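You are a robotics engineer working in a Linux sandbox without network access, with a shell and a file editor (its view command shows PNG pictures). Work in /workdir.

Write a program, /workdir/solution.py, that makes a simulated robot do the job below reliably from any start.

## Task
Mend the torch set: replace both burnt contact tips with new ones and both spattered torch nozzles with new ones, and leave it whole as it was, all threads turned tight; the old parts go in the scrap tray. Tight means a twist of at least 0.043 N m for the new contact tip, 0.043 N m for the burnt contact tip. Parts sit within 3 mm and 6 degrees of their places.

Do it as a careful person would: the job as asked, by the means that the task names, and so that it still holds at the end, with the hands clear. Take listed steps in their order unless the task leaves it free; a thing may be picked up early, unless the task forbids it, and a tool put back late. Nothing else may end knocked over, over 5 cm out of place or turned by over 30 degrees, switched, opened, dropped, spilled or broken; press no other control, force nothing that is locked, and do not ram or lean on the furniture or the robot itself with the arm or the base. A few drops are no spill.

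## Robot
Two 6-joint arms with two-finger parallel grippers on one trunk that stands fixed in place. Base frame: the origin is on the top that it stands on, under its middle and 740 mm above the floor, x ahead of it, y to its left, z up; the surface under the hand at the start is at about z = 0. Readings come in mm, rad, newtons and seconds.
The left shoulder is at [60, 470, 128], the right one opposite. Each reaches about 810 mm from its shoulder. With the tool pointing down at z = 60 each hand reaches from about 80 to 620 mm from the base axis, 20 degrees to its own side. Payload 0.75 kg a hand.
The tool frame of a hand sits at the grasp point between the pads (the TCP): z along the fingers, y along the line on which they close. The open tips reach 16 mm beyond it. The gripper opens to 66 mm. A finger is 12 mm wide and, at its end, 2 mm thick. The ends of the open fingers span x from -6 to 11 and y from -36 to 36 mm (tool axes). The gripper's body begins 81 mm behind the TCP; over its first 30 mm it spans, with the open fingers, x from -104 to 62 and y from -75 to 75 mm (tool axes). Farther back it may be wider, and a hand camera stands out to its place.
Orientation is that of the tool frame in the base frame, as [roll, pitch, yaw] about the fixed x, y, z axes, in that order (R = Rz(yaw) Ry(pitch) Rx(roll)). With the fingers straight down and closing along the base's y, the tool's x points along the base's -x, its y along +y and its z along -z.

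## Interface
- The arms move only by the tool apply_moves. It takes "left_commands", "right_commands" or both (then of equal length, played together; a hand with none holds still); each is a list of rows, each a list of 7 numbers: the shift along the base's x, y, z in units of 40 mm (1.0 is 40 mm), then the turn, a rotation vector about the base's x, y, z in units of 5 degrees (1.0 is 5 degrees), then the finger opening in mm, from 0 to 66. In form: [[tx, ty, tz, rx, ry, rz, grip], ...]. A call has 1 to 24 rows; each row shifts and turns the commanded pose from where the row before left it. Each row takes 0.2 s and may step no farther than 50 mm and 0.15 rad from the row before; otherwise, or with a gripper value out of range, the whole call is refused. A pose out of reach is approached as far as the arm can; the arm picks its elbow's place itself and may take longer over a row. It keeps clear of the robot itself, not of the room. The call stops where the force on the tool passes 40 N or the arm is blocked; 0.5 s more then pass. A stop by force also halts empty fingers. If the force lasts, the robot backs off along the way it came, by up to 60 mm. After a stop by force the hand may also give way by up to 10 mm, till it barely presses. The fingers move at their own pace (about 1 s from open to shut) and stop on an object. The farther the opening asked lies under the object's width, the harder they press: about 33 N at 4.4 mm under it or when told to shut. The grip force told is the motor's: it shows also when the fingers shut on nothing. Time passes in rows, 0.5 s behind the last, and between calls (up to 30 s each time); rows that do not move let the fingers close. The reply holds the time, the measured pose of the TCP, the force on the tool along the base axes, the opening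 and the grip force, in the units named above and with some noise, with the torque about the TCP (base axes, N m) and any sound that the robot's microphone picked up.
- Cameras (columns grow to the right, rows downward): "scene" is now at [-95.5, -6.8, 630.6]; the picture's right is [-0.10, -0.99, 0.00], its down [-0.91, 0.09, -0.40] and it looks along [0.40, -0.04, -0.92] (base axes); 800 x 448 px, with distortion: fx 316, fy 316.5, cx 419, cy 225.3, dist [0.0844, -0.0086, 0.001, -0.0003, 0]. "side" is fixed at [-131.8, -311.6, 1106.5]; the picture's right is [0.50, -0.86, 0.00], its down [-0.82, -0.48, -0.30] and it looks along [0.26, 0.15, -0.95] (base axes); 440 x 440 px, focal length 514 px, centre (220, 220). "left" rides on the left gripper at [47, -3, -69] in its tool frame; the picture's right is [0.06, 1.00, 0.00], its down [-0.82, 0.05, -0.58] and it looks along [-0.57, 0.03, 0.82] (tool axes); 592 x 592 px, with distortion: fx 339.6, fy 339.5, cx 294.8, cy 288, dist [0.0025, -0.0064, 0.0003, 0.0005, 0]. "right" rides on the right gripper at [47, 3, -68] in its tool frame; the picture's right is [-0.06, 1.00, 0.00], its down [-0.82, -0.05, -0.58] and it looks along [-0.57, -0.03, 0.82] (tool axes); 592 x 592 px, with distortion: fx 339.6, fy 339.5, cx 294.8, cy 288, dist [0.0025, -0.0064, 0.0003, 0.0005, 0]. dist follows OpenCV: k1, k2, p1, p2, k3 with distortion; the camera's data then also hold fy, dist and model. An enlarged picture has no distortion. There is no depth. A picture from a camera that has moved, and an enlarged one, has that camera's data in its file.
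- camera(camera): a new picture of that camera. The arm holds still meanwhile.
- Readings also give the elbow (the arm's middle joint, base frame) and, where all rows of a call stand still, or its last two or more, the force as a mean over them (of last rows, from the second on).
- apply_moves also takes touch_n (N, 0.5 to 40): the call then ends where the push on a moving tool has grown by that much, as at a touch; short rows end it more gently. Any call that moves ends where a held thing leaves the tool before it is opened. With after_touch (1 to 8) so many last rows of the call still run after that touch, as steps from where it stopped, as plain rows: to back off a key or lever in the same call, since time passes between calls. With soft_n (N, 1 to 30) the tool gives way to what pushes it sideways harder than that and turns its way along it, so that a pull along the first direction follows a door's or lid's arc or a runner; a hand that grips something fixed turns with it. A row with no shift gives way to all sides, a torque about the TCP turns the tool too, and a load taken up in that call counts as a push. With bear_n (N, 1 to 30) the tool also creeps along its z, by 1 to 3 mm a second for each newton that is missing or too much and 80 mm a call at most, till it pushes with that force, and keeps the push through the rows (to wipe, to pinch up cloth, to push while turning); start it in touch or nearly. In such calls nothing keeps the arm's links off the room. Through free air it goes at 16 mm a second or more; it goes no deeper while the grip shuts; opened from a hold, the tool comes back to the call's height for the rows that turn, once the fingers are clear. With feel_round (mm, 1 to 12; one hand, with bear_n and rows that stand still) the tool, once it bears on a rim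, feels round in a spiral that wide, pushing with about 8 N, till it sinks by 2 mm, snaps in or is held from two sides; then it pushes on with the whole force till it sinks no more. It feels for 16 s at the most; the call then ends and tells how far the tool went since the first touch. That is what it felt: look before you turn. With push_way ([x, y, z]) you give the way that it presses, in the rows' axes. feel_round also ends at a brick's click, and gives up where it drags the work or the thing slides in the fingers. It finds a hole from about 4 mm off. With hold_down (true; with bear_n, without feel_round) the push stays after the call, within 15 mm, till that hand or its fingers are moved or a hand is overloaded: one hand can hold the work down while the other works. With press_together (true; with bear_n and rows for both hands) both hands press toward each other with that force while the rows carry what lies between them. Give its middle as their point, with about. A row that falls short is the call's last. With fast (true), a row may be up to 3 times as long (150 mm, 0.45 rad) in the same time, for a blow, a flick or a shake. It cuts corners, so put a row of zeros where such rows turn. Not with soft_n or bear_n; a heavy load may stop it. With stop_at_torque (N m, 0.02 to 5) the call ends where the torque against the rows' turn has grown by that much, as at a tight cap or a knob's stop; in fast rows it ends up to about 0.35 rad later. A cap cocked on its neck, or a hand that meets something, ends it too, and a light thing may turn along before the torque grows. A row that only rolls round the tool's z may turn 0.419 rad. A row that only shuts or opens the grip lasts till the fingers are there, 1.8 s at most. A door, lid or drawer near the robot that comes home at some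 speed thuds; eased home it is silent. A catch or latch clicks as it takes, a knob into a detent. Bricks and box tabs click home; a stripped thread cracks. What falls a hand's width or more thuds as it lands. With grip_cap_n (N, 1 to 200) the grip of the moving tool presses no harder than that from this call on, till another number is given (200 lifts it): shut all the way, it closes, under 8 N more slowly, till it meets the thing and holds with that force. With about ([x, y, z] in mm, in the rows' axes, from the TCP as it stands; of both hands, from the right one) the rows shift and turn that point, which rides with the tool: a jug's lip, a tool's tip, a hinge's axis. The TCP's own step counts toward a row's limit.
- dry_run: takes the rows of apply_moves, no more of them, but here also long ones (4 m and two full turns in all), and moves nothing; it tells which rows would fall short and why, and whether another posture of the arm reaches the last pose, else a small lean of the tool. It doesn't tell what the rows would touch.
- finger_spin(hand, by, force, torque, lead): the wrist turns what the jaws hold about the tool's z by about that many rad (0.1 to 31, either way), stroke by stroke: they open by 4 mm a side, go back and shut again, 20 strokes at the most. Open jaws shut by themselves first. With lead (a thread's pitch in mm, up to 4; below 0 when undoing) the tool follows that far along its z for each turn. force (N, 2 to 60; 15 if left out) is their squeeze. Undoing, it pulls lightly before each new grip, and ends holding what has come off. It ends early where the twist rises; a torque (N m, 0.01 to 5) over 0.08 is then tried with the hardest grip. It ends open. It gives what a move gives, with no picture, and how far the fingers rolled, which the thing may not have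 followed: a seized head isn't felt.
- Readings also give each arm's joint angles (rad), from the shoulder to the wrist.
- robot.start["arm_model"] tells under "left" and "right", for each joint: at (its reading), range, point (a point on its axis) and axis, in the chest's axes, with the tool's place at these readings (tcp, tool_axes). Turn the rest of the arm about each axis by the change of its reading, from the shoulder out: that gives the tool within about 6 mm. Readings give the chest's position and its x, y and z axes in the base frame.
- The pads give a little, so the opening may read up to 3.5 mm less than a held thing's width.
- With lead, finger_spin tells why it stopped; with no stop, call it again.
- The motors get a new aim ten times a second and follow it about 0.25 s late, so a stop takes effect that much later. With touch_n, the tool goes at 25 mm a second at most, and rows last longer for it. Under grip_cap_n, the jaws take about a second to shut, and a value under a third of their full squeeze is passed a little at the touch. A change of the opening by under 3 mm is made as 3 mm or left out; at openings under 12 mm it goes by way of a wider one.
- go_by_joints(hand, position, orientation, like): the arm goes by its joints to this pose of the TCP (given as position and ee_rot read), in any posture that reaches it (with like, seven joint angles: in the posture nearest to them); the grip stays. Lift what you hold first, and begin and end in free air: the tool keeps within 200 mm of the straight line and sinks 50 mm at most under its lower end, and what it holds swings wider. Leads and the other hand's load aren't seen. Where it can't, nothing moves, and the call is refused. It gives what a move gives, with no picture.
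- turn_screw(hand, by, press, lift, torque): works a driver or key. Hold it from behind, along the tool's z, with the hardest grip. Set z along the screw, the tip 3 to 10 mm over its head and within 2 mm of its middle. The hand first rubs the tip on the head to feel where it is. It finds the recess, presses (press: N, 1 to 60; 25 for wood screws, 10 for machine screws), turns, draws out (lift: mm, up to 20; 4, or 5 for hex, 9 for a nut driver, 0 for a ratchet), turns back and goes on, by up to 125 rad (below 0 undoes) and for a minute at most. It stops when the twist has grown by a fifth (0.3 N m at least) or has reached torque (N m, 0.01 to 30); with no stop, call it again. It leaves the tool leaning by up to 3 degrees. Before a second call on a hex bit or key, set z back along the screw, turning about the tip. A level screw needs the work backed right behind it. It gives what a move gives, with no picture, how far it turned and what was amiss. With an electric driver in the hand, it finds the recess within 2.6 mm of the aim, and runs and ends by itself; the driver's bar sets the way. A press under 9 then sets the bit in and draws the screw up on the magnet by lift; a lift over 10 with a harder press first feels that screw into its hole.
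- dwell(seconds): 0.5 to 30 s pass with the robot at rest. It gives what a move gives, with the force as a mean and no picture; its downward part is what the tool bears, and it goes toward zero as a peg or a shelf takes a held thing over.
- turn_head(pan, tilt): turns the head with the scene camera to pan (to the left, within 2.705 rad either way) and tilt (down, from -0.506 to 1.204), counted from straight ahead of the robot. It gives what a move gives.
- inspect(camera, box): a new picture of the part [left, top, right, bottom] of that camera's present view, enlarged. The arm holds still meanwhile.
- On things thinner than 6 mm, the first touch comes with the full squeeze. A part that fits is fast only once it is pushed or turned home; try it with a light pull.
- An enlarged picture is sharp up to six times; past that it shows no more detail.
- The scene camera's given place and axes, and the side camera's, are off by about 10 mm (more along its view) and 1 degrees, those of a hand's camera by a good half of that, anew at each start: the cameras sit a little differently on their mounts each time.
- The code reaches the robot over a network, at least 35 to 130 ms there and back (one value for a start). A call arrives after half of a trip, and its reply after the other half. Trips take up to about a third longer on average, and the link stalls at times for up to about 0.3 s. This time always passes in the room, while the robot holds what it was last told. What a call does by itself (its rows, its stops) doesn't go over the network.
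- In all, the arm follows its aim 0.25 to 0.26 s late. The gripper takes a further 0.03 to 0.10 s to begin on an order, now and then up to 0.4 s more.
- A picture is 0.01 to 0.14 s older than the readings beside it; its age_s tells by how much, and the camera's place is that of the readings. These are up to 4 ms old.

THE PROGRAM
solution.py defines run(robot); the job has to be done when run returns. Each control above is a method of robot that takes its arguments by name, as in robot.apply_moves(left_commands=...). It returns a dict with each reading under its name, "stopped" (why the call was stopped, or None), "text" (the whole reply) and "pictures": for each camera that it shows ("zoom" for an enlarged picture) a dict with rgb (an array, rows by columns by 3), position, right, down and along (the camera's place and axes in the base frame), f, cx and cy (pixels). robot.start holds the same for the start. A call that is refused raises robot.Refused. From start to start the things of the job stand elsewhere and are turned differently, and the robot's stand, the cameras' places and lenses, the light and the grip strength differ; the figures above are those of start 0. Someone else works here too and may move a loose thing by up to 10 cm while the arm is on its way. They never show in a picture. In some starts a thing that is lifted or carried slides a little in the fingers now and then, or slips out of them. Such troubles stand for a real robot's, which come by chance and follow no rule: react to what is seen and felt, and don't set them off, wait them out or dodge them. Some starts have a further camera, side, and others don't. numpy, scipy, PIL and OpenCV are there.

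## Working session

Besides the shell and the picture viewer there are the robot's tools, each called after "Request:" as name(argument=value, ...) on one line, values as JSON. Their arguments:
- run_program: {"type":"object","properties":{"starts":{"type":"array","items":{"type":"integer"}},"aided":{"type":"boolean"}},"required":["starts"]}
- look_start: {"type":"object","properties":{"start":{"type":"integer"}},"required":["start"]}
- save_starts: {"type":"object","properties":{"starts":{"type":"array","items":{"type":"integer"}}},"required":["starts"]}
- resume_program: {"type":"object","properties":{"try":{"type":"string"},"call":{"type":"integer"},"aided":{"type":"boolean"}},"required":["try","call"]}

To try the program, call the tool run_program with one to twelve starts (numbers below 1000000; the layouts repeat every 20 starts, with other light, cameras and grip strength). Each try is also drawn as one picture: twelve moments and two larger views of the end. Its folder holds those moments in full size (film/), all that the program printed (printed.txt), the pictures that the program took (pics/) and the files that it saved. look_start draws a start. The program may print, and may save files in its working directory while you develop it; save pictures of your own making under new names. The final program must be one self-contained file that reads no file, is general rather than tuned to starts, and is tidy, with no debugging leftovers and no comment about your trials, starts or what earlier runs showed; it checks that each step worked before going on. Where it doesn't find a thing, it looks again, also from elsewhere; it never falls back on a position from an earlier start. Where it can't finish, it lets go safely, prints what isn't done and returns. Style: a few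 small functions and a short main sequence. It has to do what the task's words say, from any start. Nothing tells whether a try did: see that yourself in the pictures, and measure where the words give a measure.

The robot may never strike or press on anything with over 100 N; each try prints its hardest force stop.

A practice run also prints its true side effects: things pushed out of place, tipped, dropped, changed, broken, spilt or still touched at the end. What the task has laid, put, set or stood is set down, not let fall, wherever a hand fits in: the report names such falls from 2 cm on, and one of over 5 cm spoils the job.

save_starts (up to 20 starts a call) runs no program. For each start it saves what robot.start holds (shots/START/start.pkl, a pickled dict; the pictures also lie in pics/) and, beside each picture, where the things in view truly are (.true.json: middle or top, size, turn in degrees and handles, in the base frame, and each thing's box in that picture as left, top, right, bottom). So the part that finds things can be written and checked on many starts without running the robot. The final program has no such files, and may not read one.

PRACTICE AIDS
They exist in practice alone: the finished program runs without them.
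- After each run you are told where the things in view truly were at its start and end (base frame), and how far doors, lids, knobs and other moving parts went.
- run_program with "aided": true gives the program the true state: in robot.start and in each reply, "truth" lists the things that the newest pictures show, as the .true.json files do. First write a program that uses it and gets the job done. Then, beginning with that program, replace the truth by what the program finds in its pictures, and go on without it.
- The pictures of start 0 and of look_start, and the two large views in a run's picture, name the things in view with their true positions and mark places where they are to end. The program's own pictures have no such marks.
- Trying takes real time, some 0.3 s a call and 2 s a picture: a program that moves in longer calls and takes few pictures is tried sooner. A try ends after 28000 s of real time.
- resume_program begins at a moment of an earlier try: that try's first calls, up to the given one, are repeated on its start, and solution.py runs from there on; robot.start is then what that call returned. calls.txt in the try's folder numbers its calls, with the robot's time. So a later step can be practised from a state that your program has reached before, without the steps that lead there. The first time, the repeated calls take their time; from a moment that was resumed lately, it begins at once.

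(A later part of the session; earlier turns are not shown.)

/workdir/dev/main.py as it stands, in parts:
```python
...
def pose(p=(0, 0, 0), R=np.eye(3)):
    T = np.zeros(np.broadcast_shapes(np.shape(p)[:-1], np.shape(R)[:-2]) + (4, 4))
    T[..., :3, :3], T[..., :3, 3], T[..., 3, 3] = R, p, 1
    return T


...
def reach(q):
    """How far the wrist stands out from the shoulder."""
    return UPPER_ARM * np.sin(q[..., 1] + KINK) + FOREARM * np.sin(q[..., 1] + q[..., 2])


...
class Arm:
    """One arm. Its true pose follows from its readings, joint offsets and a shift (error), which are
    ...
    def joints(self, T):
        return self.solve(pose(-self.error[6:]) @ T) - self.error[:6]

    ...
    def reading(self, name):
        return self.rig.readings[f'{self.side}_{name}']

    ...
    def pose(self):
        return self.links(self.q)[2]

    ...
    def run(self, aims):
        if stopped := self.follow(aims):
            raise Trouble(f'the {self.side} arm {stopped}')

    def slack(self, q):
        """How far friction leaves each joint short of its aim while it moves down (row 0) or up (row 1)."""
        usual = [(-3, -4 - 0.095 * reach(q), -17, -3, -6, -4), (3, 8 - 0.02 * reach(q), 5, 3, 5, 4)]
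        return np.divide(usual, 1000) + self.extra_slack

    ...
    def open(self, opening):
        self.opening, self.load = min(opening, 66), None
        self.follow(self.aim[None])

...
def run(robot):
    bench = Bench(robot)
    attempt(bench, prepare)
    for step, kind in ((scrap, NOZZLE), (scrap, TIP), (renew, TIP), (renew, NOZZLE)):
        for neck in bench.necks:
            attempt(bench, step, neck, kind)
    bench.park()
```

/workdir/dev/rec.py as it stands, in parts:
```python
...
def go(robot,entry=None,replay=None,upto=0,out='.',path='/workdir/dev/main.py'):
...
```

```bash
cd /workdir; grep -v "glide\|roll\|fit " runs/014*/log.txt | cut -c1-150 | sed -n '151,260p' | grep -v "> travel"; cat runs/014*/printed.txt | head -40; sed -n '/^35[0-9] /,/^373 /p' runs/014*/log.txt | grep "glide\|roll\|shut" | cut -c1-170
```

```text
484 t754   > pick 
489 t763    > grab 
493 t769     shut w 23.5 f 32.3 p [ 250.6 -294.3   17.9]
494 t772   > put_on 
503 t792    learn left err [-27.5   7.    8.9  56.1  33.8  33.6] [17.3 -6.4 -0.1] res [0.4, 1.9, 3.7, 0.8, 0.6]
505 t792    watch [  1.3  -2.1 208.1] lean [ 1.5 -0. ]
511 t799    watch [ -0.4   0.7 200.9] lean [-3.1  1.3]
519 t808    watch [ -0.1  -0.1 198.9] lean [-0.3 -0.1]
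522 t813    watch [ -0.1   0.2 147.4] lean [-0.3 -0.5]
525 t815    watch [ -0.1   0.2 147.4] lean [-0.2 -0.5]
528 t817    watch [ -0.    0.2 147.3] lean [-0.2 -0.5]
531 t819    watch [ -0.    0.2 147.3] lean [-0.3 -0.4]
534 t821    watch [  0.    0.2 147.3] lean [-0.2 -0.5]
537 t823    watch [  0.    0.1 147.2] lean [-0.2 -0.4]
540 t825    watch [ -0.    0.2 147.3] lean [-0.2 -0.4]
543 t827    watch [ -0.    0.2 147.3] lean [-0.2 -0.4]
546 t829    watch [  0.1   0.3 146.4] lean [-0.  -0.3]
547 t831    TROUBLE put_on the nozzle does not go on the neck
547 t831  > recover 
549 t835   > lay_aside 
557 t852  > renew right nozzle
557 t852   > survey 
570 t871   survey tray [ 33.4 217.4  -0. ] holder [ 100.4 -322.8   -0. ] leaflet [350.3  19.3   0. ] n[  67.7 -227.2   11.8][ 0.5  0.9 -0. ] n[ 317.  
570 t871   > search 
570 t871   plan room 4.5 right [ 317.  -312.9   11.6] toolz [ 0.  0. -1.] w 25.0 o 35.0
570 t871   > pick 
575 t879    > grab 
582 t889     shut w 23.5 f 33.2 p [ 317.3 -312.9   18.9]
583 t891   > put_on 
592 t912    learn left err [-25.5   7.2   8.2  55.9  34.1  35.2] [16.2 -6.2 -0.2] res [1.8, 3.7, 0.6, 0.8, 0.5]
594 t912    watch [ -0.2  -0.3 208.9] lean [-0.2 -0.9]
598 t915    watch [  0.3   0.3 202.3] lean [-0.3  1. ]
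603 t920    watch [ -0.4  -0.  198.1] lean [-0.3 -0.2]
606 t926    watch [ -0.4   0.5 144.8] lean [-0.7 -0.2]
617 t951   > push_home 
622 t957    learn right err [-11.   -2.4   0.3  -4.3  -1.8  43.6] [-0.2 -1.4 -2.3] res [2.0, 0.8, 1.4, 1.1, 0.4]
631 t971    shut w 23.9 f 32.8 p [ 148.9 -138.8  152.1]
632 t975    TEXT heard: snap
639 t986   height_on 135.34031183308355
639 t986  > renew left nozzle
639 t986   > survey 
642 t986   survey tray [ 33.4 217.4  -0. ] holder [ 100.3 -322.7   -0. ] leaflet [350.3  19.3   0. ] n[  67.7 -227.2   11.7][ 0.5  0.9 -0. ]
642 t986   > search 
642 t986   plan room 3.8 right [  67.7 -227.2   11.7] toolz [-0. -0. -1.] w 25.0 o 35.0
642 t986   > pick 
648 t999    > grab 
653 t1007     shut w 23.5 f 33.5 p [  67.9 -223.8   19. ]
654 t1010   > put_on 
664 t1033    learn left err [-25.2  11.3   6.8  57.6  35.8  34. ] [15.8 -5.4  2.4] res [2.3, 0.7, 2.5, 2.3, 0.7]
666 t1033    watch [ -1.2  -1.  211.9] lean [1.1 0.2]
674 t1043    watch [  1.6   0.3 198. ] lean [ 0.1 -0.1]
682 t1052    watch [  0.3   0.8 196.7] lean [0.2 0.1]
686 t1055    watch [ -0.1  -0.2 197.6] lean [-0.1  0.1]
689 t1060    watch [  0.2  -0.3 147.7] lean [-0.3 -0.3]
692 t1062    watch [  0.1  -0.4 147.7] lean [-0.3 -0.6]
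695 t1064    watch [  0.2  -0.4 147.4] lean [-0.3 -0.6]
698 t1066    watch [  0.3  -0.5 147.2] lean [-0.3 -0.5]
701 t1068    watch [  0.2  -0.4 147.3] lean [-0.3 -0.5]
704 t1070    watch [  0.2  -0.4 147.2] lean [-0.3 -0.5]
707 t1072    watch [  0.2  -0.4 147.2] lean [-0.3 -0.5]
710 t1074    watch [  0.3  -0.5 147.2] lean [-0.3 -0.6]
711 t1076    TROUBLE put_on the nozzle does not go on the neck
711 t1076  > recover 
711 t1076   > lay_aside 
719 t1093  > renew left nozzle
719 t1093   > survey 
730 t1109   survey tray [ 33.4 217.3  -0. ] holder [ 100.5 -322.8   -0. ] leaflet [350.3  19.3   0. ] n[ 316.7 -330.     6.9][-0.9  0.5 -0. ]
730 t1109   > search 
730 t1109   plan room 1.3 right [ 316.7 -330.     6.9] toolz [ 0.4 -0.2 -0.9] w 25.0 o 35.0
730 t1109   > pick 
735 t1119    > grab 
742 t1130     shut w 23.9 f 32.5 p [ 307.4 -322.3   19.2]
743 t1132   > put_on 
751 t1148    learn left err [-26.3  13.7   4.3  57.5  33.3  36.1] [16.1 -4.9  2.5] res [0.6, 2.5, 2.2, 1.3, 0.6]
753 t1148    watch [  0.7   0.6 213.8] lean [ 0.5 -0.1]
760 t1156    watch [ -0.   -0.1 198.3] lean [-0.3 -0.2]
763 t1162    watch [ -0.2  -0.3 147.6] lean [-0.7 -1. ]
766 t1164    watch [  0.2   0.  146.7] lean [ 0.2 -0.3]
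769 t1166    watch [  0.1   0.2 145.9] lean [0.  0.1]
772 t1167    watch [  0.1  -0.2 145.6] lean [ 0.1 -0.4]
775 t1169    watch [  0.2  -0.1 145.6] lean [ 0.1 -0.4]
778 t1171    watch [  0.2  -0.  145.5] lean [ 0.2 -0.3]
781 t1173    watch [  0.1   0.1 145.4] lean [-0.  -0.1]
791 t1193   > push_home 
796 t1200    learn left err [-25.8  10.8   6.5  61.1  33.3  31.1] [14.7 -6.   1.7] res [3.5, 3.2, 2.4, 2.9, 1.0]
renew: the nozzle does not go on the neck
renew: the nozzle does not go on the neck
350 t547    shut w 8.8 f 23.3 p [ 149.4 -138.9  166.1]
351 t551    roll 5.5 q6 2.74 p [ 150.5 -139.   165.8] Tz 0.01 F [0.4, 0.5, -6.2] w 8.8
353 t556    roll -5.5 q6 -2.74 p [ 149.2 -139.1  166.1] Tz 0.0 F [-0.1, -0.3, -2.3] w 19.7
354 t558    glide r [ 150.  -138.7  166. ] miss [1.1 0.5 1.1] 0.6 dq [-0.  1. -5. -4.  3. -8.] F [-0.4, 1.2, -0.3]
355 t559    glide r [ 150.  -138.7  166. ] miss [-1.8 -0.   6.1] 1.5 dq [  0. -20.   3.   8.  -6. -11.] F [-0.2, 0.1, -0.5]
356 t561    glide r [ 150.  -138.7  166. ] miss [-0.3 -0.7 -0.3] 0.2 dq [ 1. -1.  3. -2.  0.  5.] F [0.6, 0.7, -0.5]
357 t562    glide r [ 150.  -138.7  166. ] miss [-0.   0.3  0.5] 0.3 dq [-3.  1. -3.  6.  2. -5.] F [0.3, 0.9, -1.0]
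358 t564    shut w 8.8 f 22.8 p [ 149.9 -138.4  166.5]
359 t566    roll 5.5 q6 0.12 p [ 150.7 -137.3  166.2] Tz -0.09 F [-0.9, 1.3, 1.4] w 8.8
361 t569    roll -2.9 q6 -2.75 p [ 150.6 -139.   167.6] Tz 0.0 F [-0.1, -3.0, -1.5] w 19.7
362 t570    glide r [ 150.  -138.7  166. ] miss [-1.   0.6  3.4] 2.0 dq [  0.  13. -27.   5.  36. -27.] F [-0.8, -0.4, -2.4]
363 t572    glide r [ 150.  -138.7  166. ] miss [ 0.  -1.1  5.5] 1.2 dq [ -1.   1. -20.  -0.  32. -18.] F [-0.1, -2.2, -1.0]
364 t573    glide r [ 150.  -138.7  166. ] miss [-0.7 -0.7  5.6] 0.9 dq [  0.  -0. -19.   2.  29. -13.] F [-0.9, -1.7, -1.0]
365 t575    glide r [ 150.  -138.7  166. ] miss [-1.  -0.9  4.1] 1.1 dq [  1.  -0. -14.   2.  24. -16.] F [-0.2, -1.7, -2.1]
366 t576    glide r [ 150.  -138.7  166. ] miss [-0.8 -1.1  4.5] 1.2 dq [  1.   0. -16.   0.  27. -17.] F [-0.4, -1.1, -0.8]
367 t578    glide r [ 150.  -138.7  166. ] miss [-0.2 -1.6  5.3] 0.9 dq [ -2.  -1. -17.   2.  30. -12.] F [-0.7, -1.3, -0.4]
368 t579    shut w 8.8 f 22.3 p [ 148.6 -140.   172.1]
369 t580    roll 5.5 q6 -2.69 p [ 148.3 -139.9  172.2] Tz -0.05 F [-0.2, -1.0, -0.5] w 8.8
372 t584    glide r [ 148.7 -139.4  217.2] miss [-0.4 -0.9  8.9] 1.7 dq [  5. -20.  -7.  -8.   2.  -6.] F [0.5, 0.9, 1.1]
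376 t594    glide r [ 260. -470.  335.] miss [-0.3 -0.2  0.9] 1.1 dq [  4. -11.   5.  -6. -12.   5.] F [1.3, -0.4, 1.5]
386 t602     glide r [ 294.4 -423.5   57.6] miss [-4.8  0.3 -3. ] 0.4 dq [  3.  -4.  20.   2. -12.  -5.] F [0.0, 1.1, -1.3]
389 t605     glide r [ 282.8 -423.7   28.9] miss [-2.2 -0.3 -2.8] 0.5 dq [  0.   2.  11.  -0. -11. -10.] F [-0.5, -0.2, -1.4]
390 t607     glide r [ 282.8 -423.7   28.9] miss [ 0.6 -0.1  2.5] 0.8 dq [  2. -12.   1.  -3.   0.  11.] F [0.7, -0.3, -0.3]
391 t608     glide r [ 282.8 -423.7   28.9] miss [ 0.7 -0.7  0.5] 0.2 dq [-4. -2. -0.  0. -1. -1.] F [1.2, -0.3, -0.3]
392 t609     glide r [ 282.8 -423.7   28.9] miss [ 0.   1.5 -0.3] 0.5 dq [ 9. -0.  1. -3. -3.  2.] F [1.1, 0.4, -0.3]
393 t611     glide r [ 282.8 -423.7   28.9] miss [ 0.2 -0.6  0.1] 0.1 dq [-3.  0. -1.  1.  1. -3.] F [1.5, 0.2, -0.3]
394 t613     glide r [ 276.8 -423.3   15.8] miss [-2.2  0.5 -1.5] 0.2 dq [ 3.  1.  7.  1. -5.  0.] F [-1.5, -0.2, -1.4]
395 t614     shut w 8.4 f 32.6 p [ 275.  -423.4   14.6]
396 t616     glide r [ 276.8 -423.3   45.8] miss [-0.8 -0.1  0.5] 0.4 dq [ 2. -8.  6. -3. -5.  3.] F [2.0, -0.5, 0.2]
397 t619     glide r [ 276.  -423.5  211.4] miss [-0.7  0.2  0.4] 0.7 dq [ 3. -9.  5. -2. -6.  8.] F [0.3, 0.1, 1.1]
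400 t626     glide r [144.8   2.9 186.8] miss [-1.2 -1.7 -4.5] 0.7 dq [ 1.  1.  9.  4. -6. -0.] F [0.1, 0.6, -1.1]
403 t632     glide l [200.6 150.2 219.2] miss [-0.2  0.4 -0.4] 0.4 dq [ 2.  3. -3.  5.  7.  2.] F [-1.1, 0.3, -0.2]
407 t635    glide r [145.2   4.5 170. ] miss [-0.1 -1.9 -2.7] 0.6 dq [ 0. -1.  8.  0. -1. -4.] F [2.5, 0.0, 2.2]
408 t636    glide r [145.2   4.5 170. ] miss [-1.9 -0.3 -0.6] 0.4 dq [ 3. -1.  4. -5. -2. 11.] F [-0.5, 1.3, -0.8]
409 t638    glide r [145.2   4.5 170. ] miss [ 0.5 -0.6 -0.7] 0.3 dq [-1. -1.  0.  7. -1. -2.] F [-1.0, 1.5, -0.1]
410 t639    glide r [145.2   4.5 170. ] miss [-2.8  0.8  0.7] 0.5 dq [ 6. -0. -0. -4.  0.  0.] F [-0.3, 0.1, -0.4]
411 t640    glide r [145.2   4.5 170. ] miss [ 0.3 -0.2 -0.4] 0.4 dq [-1. -0.  0.  3. -2.  3.] F [0.8, -0.9, -1.0]
412 t642    glide r [145.2   4.5 170. ] miss [-1.   0.5  1.3] 0.4 dq [ 2. -1. -0. -5.  1.  7.] F [0.0, 1.3, 0.3]
415 t644    glide r [145.2   4.6 170.2] miss [-1.4  1.7  0.9] 0.5 dq [ 0.  0. -3. -4. -7.  4.] F [0.1, 0.7, -0.6]
416 t645    glide r [145.2   4.6 170.2] miss [ 0.5 -1.5 -1.8] 0.6 dq [ -0.   0.   3.   6.   2. -10.] F [0.0, -1.4, -1.5]
417 t646    glide r [145.2   4.6 170.2] miss [-0.8  0.8  0.9] 0.3 dq [ 2.  0. -3.  1.  0.  2.] F [0.4, 1.0, -0.5]
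418 t648    glide r [145.2   4.6 170.2] miss [-0.3 -0.3 -0.6] 0.2 dq [ 0. -0.  2. -2. -1. -2.] F [-0.5, 1.0, -0.4]
419 t649    glide r [145.2   4.6 170.2] miss [-0.3  0.  -0.1] 0.2 dq [ 0. -0.  1. -3. -1.  7.] F [0.1, 0.9, -0.9]
422 t652    glide r [145.2   4.5 161.8] miss [ 0.2 -0.1  1.4] 0.3 dq [-1. -3.  1. -1. -1.  4.] F [2.3, 4.3, -1.5]
426 t657    glide r [118.9 -26.7 182.2] miss [-0.5 -0.6  0.5] 0.1 dq [ 2. -2.  2. -1.  2.  2.] F [1.1, -0.5, -0.9]
427 t658     glide l [203.7 150.3 265.4] miss [-0.8  0.8 -2.2] 0.4 dq [-1. -3.  7.  4. -5. -2.] F [-2.7, -0.1, -1.2]
430 t664     glide l [260. 470. 335.] miss [ 1.2  0.6 -0.4] 0.3 dq [-1.  4. -1.  4. -2. -3.] F [0.1, 0.3, -0.3]
431 t666     glide r [118.4 -26.5 223.4] miss [-0.4  1.6  0.3] 0.3 dq [ 1.  4. -3. -8. -0.  6.] F [0.6, 0.9, 0.2]
434 t673     glide r [ 260. -470.  335.] miss [-2.1 -0.8  1.4] 0.2 dq [-0. -5. -2. -4.  6. -0.] F [-0.3, -0.2, 0.3]
438 t681     glide l [152.   11.2 225. ] miss [-1.  -1.  -0.4] 0.3 dq [-2.  1.  1. -2. -5.  1.] F [-0.8, 2.4, -1.3]
441 t684    glide l [152.   11.2 190. ] miss [ 0.7 -0.6 -0.7] 0.1 dq [ 2.  3. -2. -1. -1.  3.] F [0.9, -2.9, 0.6]
442 t686    glide l [152.   11.2 190. ] miss [-1.7 -0.1  1.7] 0.3 dq [-3. -5.  1. -2. -2. -1.] F [0.4, -1.7, 0.8]
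443 t687    glide l [152.   11.2 190. ] miss [-0.9  0.1  1.8] 0.3 dq [-1. -5.  1. -2. -2.  1.] F [-0.5, 2.1, -0.7]
444 t688    glide l [152.   11.2 190. ] miss [ 0.1 -0.2  0.5] 0.1 dq [-0.  2. -5.  1.  4. -2.] F [0.0, 2.4, -1.1]
445 t690    roll -1.7 q6 -2.74 p [151.9  10.1 190.7] Tz -0.01 F [1.1, -2.0, 0.7] w 19.7
446 t692    glide l [152.   11.2 166. ] miss [ 0.1  0.2 -0.2] 0.2 dq [-0.  0. -0.  1.  1. -4.] F [0.0, 1.9, -0.8]
447 t694    shut w 8.6 f 23.4 p [152.1  11.4 166. ]
448 t697    roll 5.5 q6 2.74 p [151.5  11.4 165.2] Tz 0.02 F [-0.2, 4.4, -0.7] w 8.6
450 t701    roll -5.5 q6 -2.74 p [151.9  10.9 165.7] Tz 0.01 F [1.5, -1.5, 0.8] w 19.7
451 t703    glide l [152.   11.2 166. ] miss [ 0.1 -0.4 -0.4] 0.3 dq [ 0.  0.  1. -1. -4. -4.] F [0.3, 1.8, -0.6]
452 t704    shut w 8.6 f 23.7 p [151.2  10.6 165.7]
453 t708    roll 5.5 q6 2.75 p [151.6  10.8 164.9] Tz -0.03 F [0.5, -1.6, -1.9] w 8.6
455 t712    roll -5.5 q6 -2.74 p [151.9  10.7 165.6] Tz 0.05 F [0.5, -1.8, 0.5] w 19.7
456 t713    glide l [152.   11.2 166. ] miss [-0.2 -0.5 -0.4] 0.2 dq [ 0.  1.  0. -2. -2.  1.] F [0.0, -0.9, 0.4]
457 t714    shut w 8.6 f 23.8 p [151.2  10.7 165.7]
458 t718    roll 5.5 q6 2.74 p [151.7  10.8 164.4] Tz 0.0 F [0.3, -4.6, 0.2] w 8.8
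460 t722    roll -5.5 q6 -2.74 p [151.8  11.4 165.9] Tz 0.01 F [-0.8, 0.6, -0.9] w 19.7
461 t724    glide l [152.   11.2 166. ] miss [0.1 0.  0.1] 0.2 dq [-0.  1. -1.  1.  2. -4.] F [0.4, -0.7, 1.0]
462 t725    shut w 8.8 f 22.5 p [151.4  11.1 166.1]
463 t728    roll 5.5 q6 1.02 p [150.8  10.9 165.1] Tz -0.06 F [1.0, -0.6, -0.7] w 8.8
465 t732    roll -3.8 q6 -2.74 p [150.3  11.3 168.9] Tz -0.01 F [0.6, -0.4, 0.4] w 19.7
466 t733    glide l [152.   11.2 166. ] miss [-0.6 -0.2  6.5] 1.9 dq [  5.  18. -49. -14.  57.  -8.] F [-0.1, 1.8, -1.6]
467 t734    glide l [152.   11.2 166. ] miss [ 1.   0.4 11. ] 0.9 dq [  4.   7. -47.  -4.  54.  -3.] F [0.0, -0.6, -0.3]
468 t736    glide l [152.   11.2 166. ] miss [-0.5  0.4 12.3] 0.6 dq [  1.   2. -44.  -3.  51.  -4.] F [0.2, 2.4, -1.1]
469 t738    glide l [152.   11.2 166. ] miss [ 0.2  1.  13. ] 0.5 dq [  1.  -0. -43.  -1.  51.  -3.] F [-0.7, 0.9, -0.6]
470 t739    glide l [152.   11.2 166. ] miss [-1.1  1.6 10.8] 0.7 dq [ -0.  -0. -36.  -3.  48.   0.] F [-1.0, 3.0, -2.1]
471 t741    glide l [152.   11.2 166. ] miss [-0.9  0.5 12.1] 0.5 dq [ -0.   1. -42.  -4.  49.  -3.] F [-1.1, 2.4, -1.3]
472 t742    shut w 6.3 f 28.5 p [152.1  11.9 178.8]
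473 t743    roll 5.5 q6 -1.81 p [152.1  11.5 182.4] Tz -0.03 F [0.1, 0.6, 0.6] w 0.0
476 t747    glide l [151.6  11.3 227.2] miss [-2.  -0.3  8. ] 1.1 dq [ -7. -10. -11.   7.   4.   1.] F [0.5, -2.2, 0.3]
479 t754    glide l [260. 470. 335.] miss [-2.1  0.2 -1.9] 0.7 dq [-10. -14.  16.  11. -10.  -5.] F [-1.2, -0.5, -2.0]
488 t763     glide r [ 249.9 -294.5   62.8] miss [ 0.4 -0.5  0.5] 0.4 dq [ 1. -2.  0. -5.  0.  0.] F [-0.2, 0.5, -0.9]
491 t765     glide r [ 250.2 -292.8   45.5] miss [-0.1  0.6  0.1] 0.5 dq [ 4.  1. -2. -3.  1. -2.] F [0.4, 1.1, -0.5]
492 t768     glide r [ 250.  -293.2   18.5] miss [ 0.4 -1.  -0.6] 0.5 dq [-1.  2.  1. -6. -0. -4.] F [-0.2, 0.2, -1.5]
493 t769     shut w 23.5 f 32.3 p [ 250.6 -294.3   17.9]
494 t772     glide r [ 250.  -293.2   48.5] miss [ 1.  -0.8  1.2] 0.7 dq [-0. -7.  3. -7. -3. -3.] F [0.0, -1.2, -0.5]
495 t774     glide r [ 251.  -294.   214.7] miss [ 0.2 -0.2  0.1] 0.1 dq [-0. -0. -0. -1.  0.  1.] F [0.7, -0.3, -1.0]
498 t781     glide r [ 154.3 -144.   212.7] miss [ 0.5 -0.2 -2.6] 0.8 dq [ -1.   4.  -4. -12.  -5.   4.] F [1.6, 0.8, -1.0]
502 t792     glide l [ 94.6   8.1 192.6] miss [-4.3  3.5 -5.3] 1.3 dq [-8. -3. 16.  5. -6. -0.] F [-0.8, -0.7, -1.7]
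506 t794    glide r [ 153.3 -142.3  200.5] miss [ 0.9 -0.6 -1.9] 0.8 dq [-4. -2.  0. -9. -9. -1.] F [1.1, 1.3, -1.1]
507 t796    glide r [ 153.3 -142.3  200.5] miss [-0.7 -0.4 -1.7] 0.6 dq [  1.   0.  -1. -10.  -3.  -1.] F [-0.7, -0.8, -1.3]
508 t797    glide r [ 153.3 -142.3  200.5] miss [-0.5 -0.3 -0.4] 0.1 dq [ 0.  0.  1. -2.  1. -3.] F [-1.2, 0.2, -1.1]
509 t799    glide r [ 153.3 -142.3  200.5] miss [0.2 0.2 0.3] 0.3 dq [ 0.  1. -4. -4.  1.  1.] F [-1.1, -0.1, -1.5]
512 t800    glide r [ 154.  -142.8  197.6] miss [0.6 0.  0.6] 0.2 dq [-1. -2. -1. -1. -2.  6.] F [0.7, -0.4, -1.5]
513 t802    glide r [ 154.  -142.8  197.6] miss [ 0.5 -0.2 -1.9] 0.3 dq [-1.  8. -3. -5.  4. -4.] F [1.6, 1.8, -1.2]
514 t803    glide r [ 154.  -142.8  197.6] miss [-0.9 -0.6  0.4] 0.1 dq [ 0. -3.  4.  1.  1.  0.] F [1.7, -0.1, -0.5]
515 t805    glide r [ 154.  -142.8  197.6] miss [ 0.3  0.2 -1.2] 0.1 dq [ 0.  5. -0.  0.  1. -4.] F [-0.4, -0.5, -0.9]
516 t806    glide r [ 154.  -142.8  197.6] miss [-0.1 -0.1 -1.5] 0.3 dq [ 0.  5. -1. -4.  1. -0.] F [1.1, -0.7, -2.2]
< truncated lines 186-192 >
...0.5 dq [  1. -12.  -1.   3.   3.   5.] F [0.3, 0.4, 0.9]
538 t825    glide r [ 154.4 -143.1  142. ] miss [0.  0.1 4.1] 0.5 dq [  0. -13.   1.   4.   1.   5.] F [0.6, 1.4, 0.9]
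541 t827    glide r [ 154.4 -143.1  141.8] miss [-0.   0.2  4.3] 0.5 dq [  1. -13.  -0.   4.   2.   5.] F [0.5, 0.7, 1.6]
544 t829    glide r [ 154.4 -143.2  141.8] miss [0.3 0.3 3.4] 0.3 dq [  0. -10.  -0.   4.   2.   6.] F [-0.7, 1.5, -0.1]
547 t831    glide r [ 154.6 -143.1  141.9] miss [0.1 0.3 3.2] 0.3 dq [ 1. -8. -1.  3.  3.  5.] F [-1.0, 4.2, -0.3]
549 t835   glide l [ 79.5  53.7 196.4] miss [-2.5  4.4 -3.1] 1.1 dq [ -5. -12.  17.   5.  -9.   3.] F [-0.2, 2.1, -0.6]
550 t838     glide r [ 154.7 -142.9  310. ] miss [-0.  -1.3  2. ] 0.1 dq [-4. -6. -2. -3.  2. 10.] F [0.8, 0.6, -1.1]
553 t845     glide r [ 320.6 -318.8   48.8] miss [-0.7  0.2  1.6] 0.2 dq [-0. -6.  1.  4.  3. -3.] F [1.8, 1.5, -0.6]
554 t847    glide r [ 320.6 -318.8   28.8] miss [-1.4 -0.1  1.2] 0.2 dq [-0. -6.  3.  4.  3. -4.] F [0.8, -0.6, -0.4]
555 t848    glide r [ 320.6 -318.8   18.3] miss [-0.4  0.7  1.5] 0.4 dq [ 0. -5.  0.  5.  2.  2.] F [0.8, -0.3, -0.8]
557 t852    glide r [ 321.1 -317.8   64.6] miss [-2.   0.6 -0.6] 0.5 dq [-0. -1.  4. 10.  1. -5.] F [0.0, 0.9, -1.1]
558 t854     glide l [ 77.1  56.6 285.3] miss [-3.5  2.2  3.3] 1.3 dq [ -3. -16.   5.   8. -17.  -2.] F [0.0, -1.7, -0.1]
562 t864     glide l [260. 470. 335.] miss [-2.9 -0.1  1.5] 0.9 dq [ -3. -16.   5.   3.  -4.   1.] F [-0.1, -0.9, 0.7]
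563 t867     glide r [ 319.6 -317.1  211. ] miss [-3.4  0.1  1.1] 0.4 dq [ 2. -8.  4.  6.  7.  4.] F [0.0, 1.1, -0.4]
566 t871     glide r [ 260. -470.  335.] miss [-1.   0.9 -0.3] 0.2 dq [ 1. -3.  3.  3.  1.  0.] F [0.7, -0.3, 0.3]
574 t879     glide r [ 315.7 -313.7   63.4] miss [-1.5  0.1  0.6] 0.1 dq [ 1. -5.  4.  3.  1. -0.] F [0.6, 0.6, 0.3]
577 t882     glide r [ 318.1 -312.1   45.2] miss [-1.9 -1.2  1.3] 0.3 dq [-1. -9.  6.  1.  3.  3.] F [-1.1, -0.7, -1.0]
578 t883     glide r [ 318.1 -312.1   45.2] miss [-0.6 -0.  -0.7] 0.3 dq [ 0.  0.  3.  1. -2.  4.] F [-1.5, -1.2, -0.7]
579 t884     glide r [ 318.1 -312.1   45.2] miss [-0.2  0.7  0.8] 0.3 dq [-1.  0. -4.  5.  6. -3.] F [1.4, 0.1, 0.7]
580 t886     glide r [ 318.1 -312.1   45.2] miss [-0.1 -0.2 -0.5] 0.2 dq [-2.  1.  1.  3. -1. -1.] F [-0.6, 0.9, -0.2]
581 t888     glide r [ 318.1 -312.1   18.2] miss [-0.9 -0.7  0.6] 0.3 dq [-0. -3.  2. -1.  4. -4.] F [-0.8, 0.9, -0.2]
582 t889     shut w 23.5 f 33.2 p [ 317.3 -312.9   18.9]
583 t891     glide r [ 318.1 -312.1   48.2] miss [ 0.4 -0.2 -0.2] 0.3 dq [-3.  2. -2.  3.  2. -8.] F [1.3, -0.3, -0.9]
584 t894     glide r [ 318.5 -312.4  214.4] miss [-0.9 -1.3 -0.2] 0.1 dq [-3. -6.  7.  1. -3. -4.] F [-1.0, -0.9, -1.7]
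587 t901     glide r [ 154.3 -144.   212.7] miss [0.2 0.5 0.2] 0.3 dq [ 1. -0. -3. -2. -2. -1.] F [0.5, 0.7, -0.6]
591 t912     glide l [ 95.    8.3 192.6] miss [-2.9  5.3 -6.3] 1.4 dq [-5. -8. 22.  7. -8. -2.] F [-0.3, 3.0, -1.7]
595 t914    glide r [ 154.9 -143.5  202. ] miss [-0.2 -0.2 -0.8] 0.4 dq [ 0. -1. -2. -7. -3.  2.] F [-0.6, -0.4, -1.9]
596 t915    glide r [ 154.9 -143.5  202. ] miss [0.2 0.1 0.1] 0.2 dq [-0. -2. -1. -1. -3.  3.] F [0.8, -0.9, -0.5]
599 t917    glide r [ 154.7 -143.7  197.7] miss [0.3 0.3 0.4] 0.2 dq [ 0. -3. -0.  0. -4.  1.] F [1.5, 1.1, -0.8]
600 t918    glide r [ 154.7 -143.7  197.7] miss [ 0.2  0.3 -1. ] 0.1 dq [ 1.  3. -0.  0. -1. -5.] F [0.5, 0.4, -0.8]
601 t920    glide r [ 154.7 -143.7  197.7] miss [-0.3  0.  -0.1] 0.3 dq [ 1. -1.  1. -0. -1. -5.] F [0.6, 0.0, -1.2]
604 t926    glide r [ 154.7 -143.7  142.5] miss [-0.   0.3  1.1] 0.4 dq [ 1. -3. -1.  0.  0. -1.] F [0.3, -2.6, -0.7]
608 t930    glide r [ 183.1 -178.1  143.6] miss [-0.7 -0.2 -0.6] 0.1 dq [ 1.  2.  2. -0.  1. -3.] F [-1.1, 0.5, -0.1]
609 t932     glide l [ 92.5  11.9 287. ] miss [-3.3  2.2  1. ] 1.1 dq [ -2. -12.  10.  17. -15. -14.] F [0.0, -0.2, 1.4]
613 t942     glide l [260. 470. 335.] miss [-3.3  0.2  1.4] 0.6 dq [ -5. -14.   4.   6.   1.  -0.] F [-1.0, -0.1, 0.2]
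614 t945     glide r [ 182.8 -177.9  307.7] miss [-2.  -0.3  1. ] 0.4 dq [ 2. -8.  5.  2. -3. -3.] F [0.9, 1.5, 0.9]
617 t951     glide r [ 260. -470.  335.] miss [-1.   0.2  0.1] 0.2 dq [-2. -2.  1.  3.  2. -2.] F [-0.3, -2.1, -1.1]
621 t957     glide r [ 150.  -138.7  225. ] miss [-2.7 -0.2  0.3] 0.4 dq [ 5. -2.  1.  5.  2.  1.] F [-0.5, 1.0, 1.5]
624 t961    glide r [ 150.  -138.7  190. ] miss [-1.1 -0.2 -0.7] 0.4 dq [ 1.  3. -1.  3.  4. -1.] F [1.0, 2.4, 0.7]
625 t962    glide r [ 150.  -138.7  190. ] miss [0.4 0.1 0.5] 0.1 dq [-1. -1. -1.  1. -0. -3.] F [-0.1, 0.7, -0.3]
626 t964    glide r [ 150.  -138.7  152. ] miss [-1.2 -0.2  0.1] 0.3 dq [ 1.  1. -1.  4.  5. -2.] F [-0.1, -0.7, -0.7]
627 t966    glide r [ 150.  -138.7  152. ] miss [-0.9 -0.4  0. ] 0.4 dq [-0.  1. -1.  4.  5. -3.] F [-0.1, 0.8, -0.2]
628 t967    glide r [ 150.  -138.7  152. ] miss [-0.4 -0.9 -1.5] 0.3 dq [ 1.  0.  5. -1. -2.  4.] F [-1.2, -0.3, -1.1]
629 t968    glide r [ 150.  -138.7  152. ] miss [-1.4 -0.3 -0.1] 0.3 dq [ 2.  0.  0.  3.  3. -3.] F [-0.1, 0.0, -0.3]
630 t970    glide r [ 150.  -138.7  152. ] miss [-0.5 -0.4  0.2] 0.3 dq [ 3. -1. -0. -2.  3.  8.] F [-0.4, 0.4, -0.1]
631 t971    shut w 23.9 f 32.8 p [ 148.9 -138.8  152.1]
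634 t979    glide r [ 148.4 -140.1  187.3] miss [-0.3  2.3 -8. ] 0.4 dq [  2.  11.  14.   0. -25.  -5.] F [0.1, 2.4, 0.8]
635 t980    glide r [ 148.1 -137.8  211. ] miss [-0.4  2.  -7.8] 0.8 dq [ -0.  10.  14.   5. -21. -13.] F [-1.2, -1.2, -0.6]
638 t986    glide r [ 260. -470.  335.] miss [-1.1  0.2  0.4] 0.3 dq [-2. -3.  1.  4.  3. -4.] F [-0.4, -0.2, -0.4]
647 t999     glide r [  68.5 -225.9   63.5] miss [-1.6  1.2  0.1] 0.6 dq [ 3. -2.  2.  5. -8. -2.] F [-0.6, -0.3, -0.3]
650 t1002     glide r [  68.  -224.5   46. ] miss [-0.5  1.   1.1] 0.4 dq [ 1. -4. -1.  2. -2. -3.] F [0.2, 0.5, 0.1]
651 t1004     glide r [  68.  -224.5   46. ] miss [-0.3  0.1  0.3] 0.4 dq [ 0. -0. -1.  2.  2. -7.] F [-0.1, 0.6, 0.3]
652 t1006     glide r [  67.7 -224.9   19. ] miss [0.1 0.9 0. ] 0.3 dq [-2.  0. -0.  3. -4. -2.] F [-0.7, -1.7, -0.8]
653 t1007     shut w 23.5 f 33.5 p [  67.9 -223.8   19. ]
654 t1010     glide r [  67.7 -224.9   49. ] miss [-0.1  0.5 -0.8] 0.2 dq [-1.  4. -1.  3. -2.  0.] F [-0.3, 0.3, -1.0]
655 t1012     glide r [  67.6 -224.4  214.9] miss [-0.2  0.3  0.9] 0.1 dq [ 2.  0. -3. -1.  2.  4.] F [0.2, 0.3, -1.4]
659 t1024     glide r [157.2   6.8 212.7] miss [ 0.1 -0.8 -0.5] 0.3 dq [-1. -3.  2. -5. -2.  3.] F [0.7, 0.8, -1.7]
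663 t1033     glide l [ 49.2  95.5 243.7] miss [-1.7  2.1 -0.4] 1.2 dq [ -6. -15.  16.   1. -14.   6.] F [0.2, 0.4, -0.4]
667 t1036    glide r [158.2   6.8 198.5] miss [-0.6 -1.  -4.2] 0.7 dq [ -0.   2.   4. -11.  -4.  -3.] F [-1.8, -0.4, -1.1]
668 t1037    glide r [158.2   6.8 198.5] miss [ 0.5  0.4 -1.1] 0.2 dq [-0.  2.  0.  0. -3. -4.] F [0.5, 0.9, -0.2]
669 t1038    glide r [158.2   6.8 198.5] miss [ 0.3 -0.1 -0.4] 0.1 dq [-1. -0.  1. -0. -2. -2.] F [-0.5, -0.3, -0.3]
670 t1040    glide r [158.2   6.8 198.5] miss [-0.5 -0.4  0.4] 0.3 dq [ 0. -0. -3. -4.  3.  1.] F [0.1, 0.0, -1.1]
671 t1041    glide r [158.2   6.8 198.5] miss [-0.4 -0.4  0.3] 0.3 dq [ 0. -1. -2. -4.  2.  1.] F [0.2, 0.2, -1.6]
672 t1043    glide r [158.2   6.8 198.5] miss [ 1.2  0.9 -0.3] 0.4 dq [-1.  0. -1.  1. -6. -0.] F [1.0, 1.2, -1.1]
675 t1044    glide r [157.8   7.4 198.1] miss [ 0.2 -0.6 -0.8] 0.3 dq [-1. -0.  1. -3.  0.  5.] F [-0.9, -0.7, -0.7]
676 t1046    glide r [157.8   7.4 198.1] miss [0.8 0.3 1. ] 0.1 dq [-1. -1. -4. -2. -0.  4.] F [0.9, -0.1, -0.8]
677 t1047    glide r [157.8   7.4 198.1] miss [0.4 0.5 1.1] 0.2 dq [ 0. -1. -2.  1. -1. -0.] F [0.4, 1.8, -0.3]
678 t1049    glide r [157.8   7.4 198.1] miss [-0.4 -0.5 -0.6] 0.1 dq [-0. -1.  2. -2. -0.  0.] F [-0.4, 0.2, -1.0]
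679 t1050    glide r [157.8   7.4 198.1] miss [-0.2  0.2  0.5] 0.2 dq [ 1. -2.  3.  4. -2. -2.] F [-0.4, -0.7, -0.8]
680 t1052    glide r [157.8   7.4 198.1] miss [ 0.2  0.8 -1.3] 0.4 dq [ 1.  7. -5.  1.  3.  4.] F [1.3, 1.3, -0.5]
683 t1053    glide r [157.6   7.4 198.2] miss [ 0.4  0.7 -1.6] 0.2 dq [ 0.  5. -2.  0. -1. -5.] F [1.3, 1.4, -1.5]
684 t1055    glide r [157.6   7.4 198.2] miss [-0.  -0.4 -0.2] 0.1 dq [-0. -1.  1. -2. -0.  0.] F [0.3, 1.2, -2.2]
687 t1060    glide r [157.6   7.2 143.4] miss [ 0.5 -0.1  5. ] 0.5 dq [-1. -9.  1.  5.  3.  3.] F [-0.2, -0.5, 1.3]
690 t1062    glide r [157.9   7.4 143.7] miss [ 0.2 -0.4  4.7] 0.7 dq [ -1. -11.   1.   1.   0.  -2.] F [2.2, 0.5, 0.9]
693 t1064    glide r [158.    7.4 143.7] miss [ 0.1 -0.4  4.4] 0.6 dq [-1. -9.  1.  2.  3. -2.] F [1.5, 0.8, 1.4]
696 t1066    glide r [157.9   7.4 143.7] miss [ 0.2 -0.4  4.3] 0.7 dq [-1. -9.  1.  2.  1. -3.] F [1.0, 0.2, 1.1]
699 t1068    glide r [157.8   7.5 143.8] miss [ 0.3 -0.5  4.1] 0.6 dq [ -1. -10.   1.   1.   0.  -3.] F [-0.8, -1.7, 1.2]
702 t1070    glide r [157.9   7.4 143.6] miss [ 0.2 -0.4  4.3] 0.5 dq [-1. -9.  1.  2.  2. -1.] F [1.7, 1.2, 1.6]
705 t1072    glide r [157.9   7.4 143.7] miss [ 0.2 -0.4  4.2] 0.8 dq [ -1. -10.   2.   2.   0.  -6.] F [0.9, 0.9, 0.7]
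708 t1074    glide r [157.9   7.5 143.7] miss [ 0.2 -0.5  4.2] 0.6 dq [ -1. -10.   4.   3.   0.  -3.] F [0.0, 0.9, 1.2]
711 t1076    glide r [157.8   7.4 143.7] miss [ 0.4 -0.5  4.1] 0.7 dq [-1. -8.  1.  2.  2. -4.] F [1.3, 1.3, 1.6]
712 t1080     glide r [158.3   6.9 306.8] miss [-1.7 -2.8 -1.4] 0.3 dq [-1. -9. 17. -1.  0. -3.] F [-0.4, -1.5, -1.6]
715 t1086     glide r [ 319.9 -318.8   49.4] miss [-2.1  0.4  0.8] 0.3 dq [ 3. -6.  5.  4.  2.  5.] F [0.3, 0.5, -0.3]
716 t1088    glide r [ 319.9 -318.8   29.4] miss [-1.2 -0.2  0.1] 0.4 dq [-1. -2.  3.  6.  2.  1.] F [0.8, 0.0, -1.2]
717 t1090    glide r [ 319.9 -318.8   18.9] miss [-1.3  0.5  1. ] 0.3 dq [ 1. -4.  1.  5.  4.  0.] F [0.2, -0.1, -0.2]
719 t1093    glide r [ 318.2 -318.3   64.9] miss [-2.2  0.3  0.5] 0.2 dq [ 3. -5.  4.  4.  3.  1.] F [0.2, -0.7, -0.3]
723 t1102     glide l [260. 470. 335.] miss [-2.6  0.   2.1] 1.1 dq [ -7. -15.   3.   7.  -4.  -3.] F [-0.2, -0.1, 0.9]
724 t1105     glide r [ 316.5 -317.7  211. ] miss [-3.3  0.9 -1.6] 0.4 dq [ 4. -6. 11.  6. -3.  3.] F [-0.4, -0.6, -0.5]
727 t1109     glide r [ 260. -470.  335.] miss [-1.   1.5 -1. ] 0.4 dq [ 3. -1.  4.  5.  2.  4.] F [0.2, 1.1, -1.1]
734 t1119     glide r [ 290.9 -315.6   52.8] miss [-0.6 -0.2 -0.8] 0.6 dq [-2. -1.  2.  5. -4.  5.] F [1.2, 1.6, 0.7]
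737 t1122     glide r [ 297.6 -315.9   41.7] miss [-1.9 -1.2 -1.7] 0.5 dq [-1.  1.  5.  7. -2. -1.] F [-1.1, -0.2, 0.0]
738 t1123     glide r [ 297.6 -315.9   41.7] miss [-1.9 -0.1 -1.2] 0.3 dq [ 3.  1.  3.  5. -0. -1.] F [-0.5, 0.1, -1.4]
739 t1125     glide r [ 297.6 -315.9   41.7] miss [-0.8  0.3 -0.5] 0.4 dq [ 2.  1.  1.  2. -0.  8.] F [-0.8, -0.2, -1.4]
740 t1126     glide r [ 297.6 -315.9   41.7] miss [-0.5  0.3 -0.3] 0.1 dq [ 1. -0.  1.  2. -2.  1.] F [0.2, 0.5, -1.2]
741 t1129     glide r [ 307.8 -321.7   17.4] miss [-0.1 -0.8  1.8] 0.2 dq [-0. -8.  3. -2.  2. -3.] F [-0.6, -1.6, -1.0]
742 t1130     shut w 23.9 f 32.5 p [ 307.4 -322.3   19.2]
743 t1132     glide r [ 307.8 -321.7   47.4] miss [0.  0.9 0.3] 0.3 dq [-0.  1. -4.  6.  2. -2.] F [0.9, 0.8, -1.2]
744 t1134     glide r [ 307.9 -320.8  213.6] miss [-0.7  1.3 -1.2] 0.4 dq [ 1.  2.  1.  5. -2.  5.] F [0.0, 0.1, -1.4]
747 t1141     glide r [148.2   6.8 222.4] miss [ 0.8 -0.5  1.1] 0.2 dq [-2. -2. -2.  7.  1. -7.] F [0.5, -0.1, -1.3]
750 t1148     glide l [201.3 149.9 219.2] miss [-1.8  0.7 -6.8] 0.9 dq [ -7.   1.  14.   5. -17.   7.] F [0.6, -1.9, -1.9]
754 t1150    glide r [148.1   5.6 207.6] miss [ 0.6 -1.2  0.9] 0.3 dq [ 0. -3.  0.  5.  5. -4.] F [0.0, 0.8, 0.2]
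755 t1152    glide r [148.1   5.6 207.6] miss [-0.5 -0.4  0.1] 0.4 dq [ 0. -2. -1. 11. -1. -5.] F [0.7, -0.6, -1.8]
756 t1153    glide r [148.1   5.6 207.6] miss [ 0.3 -0.1 -1.2] 0.3 dq [ 1.  3. -0.  1.  5.  3.] F [-0.1, 0.4, -0.6]
757 t1155    glide r [148.1   5.6 207.6] miss [-0.5  0.5 -1.1] 0.3 dq [ 0.  2. -1.  2. -2.  3.] F [-0.3, 0.9, -0.7]
758 t1156    glide r [148.1   5.6 207.6] miss [-0.1 -0.1 -0.3] 0.2 dq [ 1.  0.  2. -4.  1.  7.] F [-0.4, 0.5, -1.4]
761 t1162    glide r [148.1   5.6 152.1] miss [0.3 0.4 4.5] 0.5 dq [-2. -9. -1. -4. -4. -5.] F [-0.5, 1.0, 3.2]
764 t1164    glide r [148.7   6.4 152.2] miss [0.1 0.2 3.9] 0.3 dq [ -1.  -7.  -4.   9.  -1. -10.] F [0.7, 1.4, 0.3]
767 t1166    glide r [148.6   6.6 152.3] miss [0.3 0.1 3.1] 0.5 dq [-2. -7.  1. -5. -5. -4.] F [-0.3, 1.5, 1.2]
770 t1167    glide r [148.7   6.5 152.5] miss [ 0.1 -0.1  2.4] 0.4 dq [-3. -8.  1.  1. -8. -4.] F [0.8, 2.3, 0.2]
773 t1169    glide r [148.7   6.7 152.4] miss [ 0.2 -0.2  2.5] 0.4 dq [-2. -7.  1. -0. -5. -0.] F [-0.6, 2.3, -1.2]
776 t1171    glide r [148.6   6.6 152.4] miss [ 0.2 -0.2  2.5] 0.3 dq [-1. -6.  0.  2. -3. -2.] F [0.8, 2.6, 0.1]
779 t1173    glide r [148.6   6.6 152.4] miss [0.1 0.1 2.5] 0.3 dq [-2. -6.  0. -1. -5. -4.] F [0.0, 2.7, -0.4]
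783 t1177    glide r [122.4 -24.5 174.1] miss [ 0.5 -1.3  0.1] 0.3 dq [-2. -5.  3.  8. -3. -8.] F [0.7, 0.5, 0.5]
784 t1178     glide l [199.9 151.4 264.2] miss [-3.8  0.8 -0.4] 1.1 dq [-10. -16.  10.   6. -13.   6.] F [0.5, 0.0, 1.4]
787 t1184     glide l [260. 470. 335.] miss [-2.3  0.7  1.1] 0.9 dq [  2. -14.   5.   3.  -6.   7.] F [0.1, -1.0, 1.6]
788 t1186     glide r [122.9 -25.3 222. ] miss [ 0.  -1.6  1.2] 0.4 dq [ -2. -10.   5.   7.  -7.  -6.] F [0.5, 1.5, -0.3]
791 t1193     glide r [ 260. -470.  335.] miss [-1.5 -0.1  1.6] 0.4 dq [-3. -7. -1.  3.  1. -3.] F [-0.2, 0.1, -0.3]
795 t1200     glide l [152.   11.2 225. ] miss [0.  1.1 7.6] 1.4 dq [ -2. -20.   6.   5.  -9.   4.] F [-0.5, -0.2, 1.1]
798 t1204    glide l [152.   11.2 190. ] miss [ 0.6  1.8 -4.5] 0.5 dq [ -0.  -3.  19.   5. -12.   5.] F [-0.2, -0.7, 0.2]
799 t1206    glide l [152.   11.2 190. ] miss [-0.   1.3 -1.7] 0.4 dq [-1. -1.  7.  3. -1.  2.] F [-0.5, 1.1, -1.5]
800 t1207    glide l [152.   11.2 190. ] miss [-0.5 -1.7 -1.1] 0.1 dq [-2.  6. -5.  0. -1.  0.] F [0.8, -3.3, 0.7]
801 t1208    glide l [152.   11.2 190. ] miss [-0.2  1.4  6.5] 0.6 dq [ -1. -13.  -1.   3.   4.   1.] F [-1.0, 4.1, -2.9]
802 t1210    glide l [152.   11.2 190. ] miss [-1.  -0.8 -1.1] 0.2 dq [-2.  1.  2. -2. -5.  1.] F [0.3, -0.1, -1.0]
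803 t1212    glide l [152.   11.2 190. ] miss [ 2.  -0.2  3. ] 0.6 dq [ 1. -3. -5.  7.  1.  2.] F [1.2, -2.6, 1.3]
804 t1214    glide l [152.   11.2 152. ] miss [-2.3 -0.3  0. ] 0.1 dq [-5.  0. -0.  1.  1. -4.] F [0.7, -1.4, 0.8]
805 t1215    glide l [152.   11.2 152. ] miss [-0.3 -0.8  0. ] 0.1 dq [-1.  1. -2. -1. -1. -0.] F [0.5, -0.3, 0.6]
806 t1216    shut w 23.5 f 32.9 p [151.8  10.7 152. ]
809 t1224    glide l [151.    9.  170.2] miss [ -1.8   0.1 -14.4] 0.9 dq [ -4.  13.  27.   1. -27.   3.] F [-0.7, 0.4, -0.8]
810 t1226    glide l [149.2   9.1 211. ] miss [ -0.6  -1.6 -14. ] 0.7 dq [ -2.  10.  31.   1. -33.   6.] F [0.8, -1.4, 0.9]
813 t1232    glide l [260. 470. 335.] miss [-1.   0.7 -1. ] 0.6 dq [-2.  1.  3.  6.  4. -3.] F [0.1, 0.4, -1.0]
```

```bash
cd /workdir/dev; mkdir -p tmp; cat > t16.py <<'E'
import rec, numpy as np, pickle, sys
folder=sys.argv[1]
data=[]
def entry(m,R):
    g=m.Arm.glide
    def glide(a,goal,*x,**k):
        q0=a.q; low,high=a.slack(a.joints(goal)); used=g(a,goal,*x,**k); qg=a.joints(goal)
        way=used[1]*1.-used[0]
        data.append((R.n,a.side,qg,way,qg+np.where(way>0,high,low)-a.q,a.q-q0,np.array(a.reading('contact_force')),float(m.reach(qg)),a.pose[2,3]))
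        return used
    m.Arm.glide=glide; m.run(R)
rec.go(None,entry,folder,10**6,'tmp',folder+'/main_copy.py')
pickle.dump(data,open('tmp/glides.pkl','wb')); print(len(data))
E
OMP_NUM_THREADS=1 python t16.py ../runs/014_start0 | tail -1; cat t15.py | head -50
```

```text
348
import pickle,numpy as np,sys
np.set_printoptions(precision=1,suppress=True,linewidth=200)
def feats(q):
    # levers: upper arm, forearm, hand
    from main import turn,KINK
    up=np.sin(q[1]+KINK); fo=np.sin(q[1]+q[2])
    R=turn('y',q[1]+q[2]-np.pi/2)[:3,:3]; D=R@turn('x',q[3])[:3,:3]; z=(D@turn('y',q[4])[:3,:3])[:,0]
    t=np.cross(z,[0,0,-1.]); return up,fo,t[1],t@R[:,0],t@D[:,1]
def analyse(D):
  for j in range(6):
    for sg in(-1,1):
        X=[];Y=[]
        for d in D:
            if len(d['aims'])<4 or not np.allclose(d['aims'][-2],d['aims'][-3]) or d['stop'] or np.linalg.norm(d['F'])>5 or d.get('bad'): continue
            way=d['aims'][-2][j]-d['aims'][-1][j]; mv=d['q1'][j]-d['q0'][j]
            if way*sg>1e-4 and mv*sg>0.004:
                up,fo,h,h4,h5=feats(d['q1'])
                X.append({0:[1,up,fo],1:[1,up,fo,h],2:[1,fo,h],3:[1,h4,abs(h4)],4:[1,h5,abs(h5)],5:[1]}[j]); Y.append((d['aims'][-2][j]-d['q1'][j])*1e3)
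        X=np.array(X);Y=np.array(Y); w=np.ones(len(Y))
        for _ in range(5):
            c=np.linalg.lstsq(X*w[:,None],Y*w,rcond=None)[0]; r=Y-X@c; w=1/np.sqrt(1+(r/4)**2)
        print(j+1,sg,len(Y),c,'raw %.1f res %.1f'%(1.48*np.median(abs(Y-np.median(Y))),1.48*np.median(abs(r))))
def mark(D,folder):
    import rec
    calls=[(c[0],c[1],c[2].get('stopped')) for c in rec.read(folder)]; bad=True; flags=[]
    for nm,k,st in calls:
        if nm=='go_by_joints': bad=False
        if st or 'bear_n' in k: bad=True
        flags.append(bad)
    for d in D: d['bad']=flags[d['n']]
if __name__=='__main__':
    D=pickle.load(open('tmp/D.pkl','rb')); mark(D,'/workdir/runs/014_start0')
    for side in('left','right'): print(side); analyse([d for d in D if d['side']==side])
```

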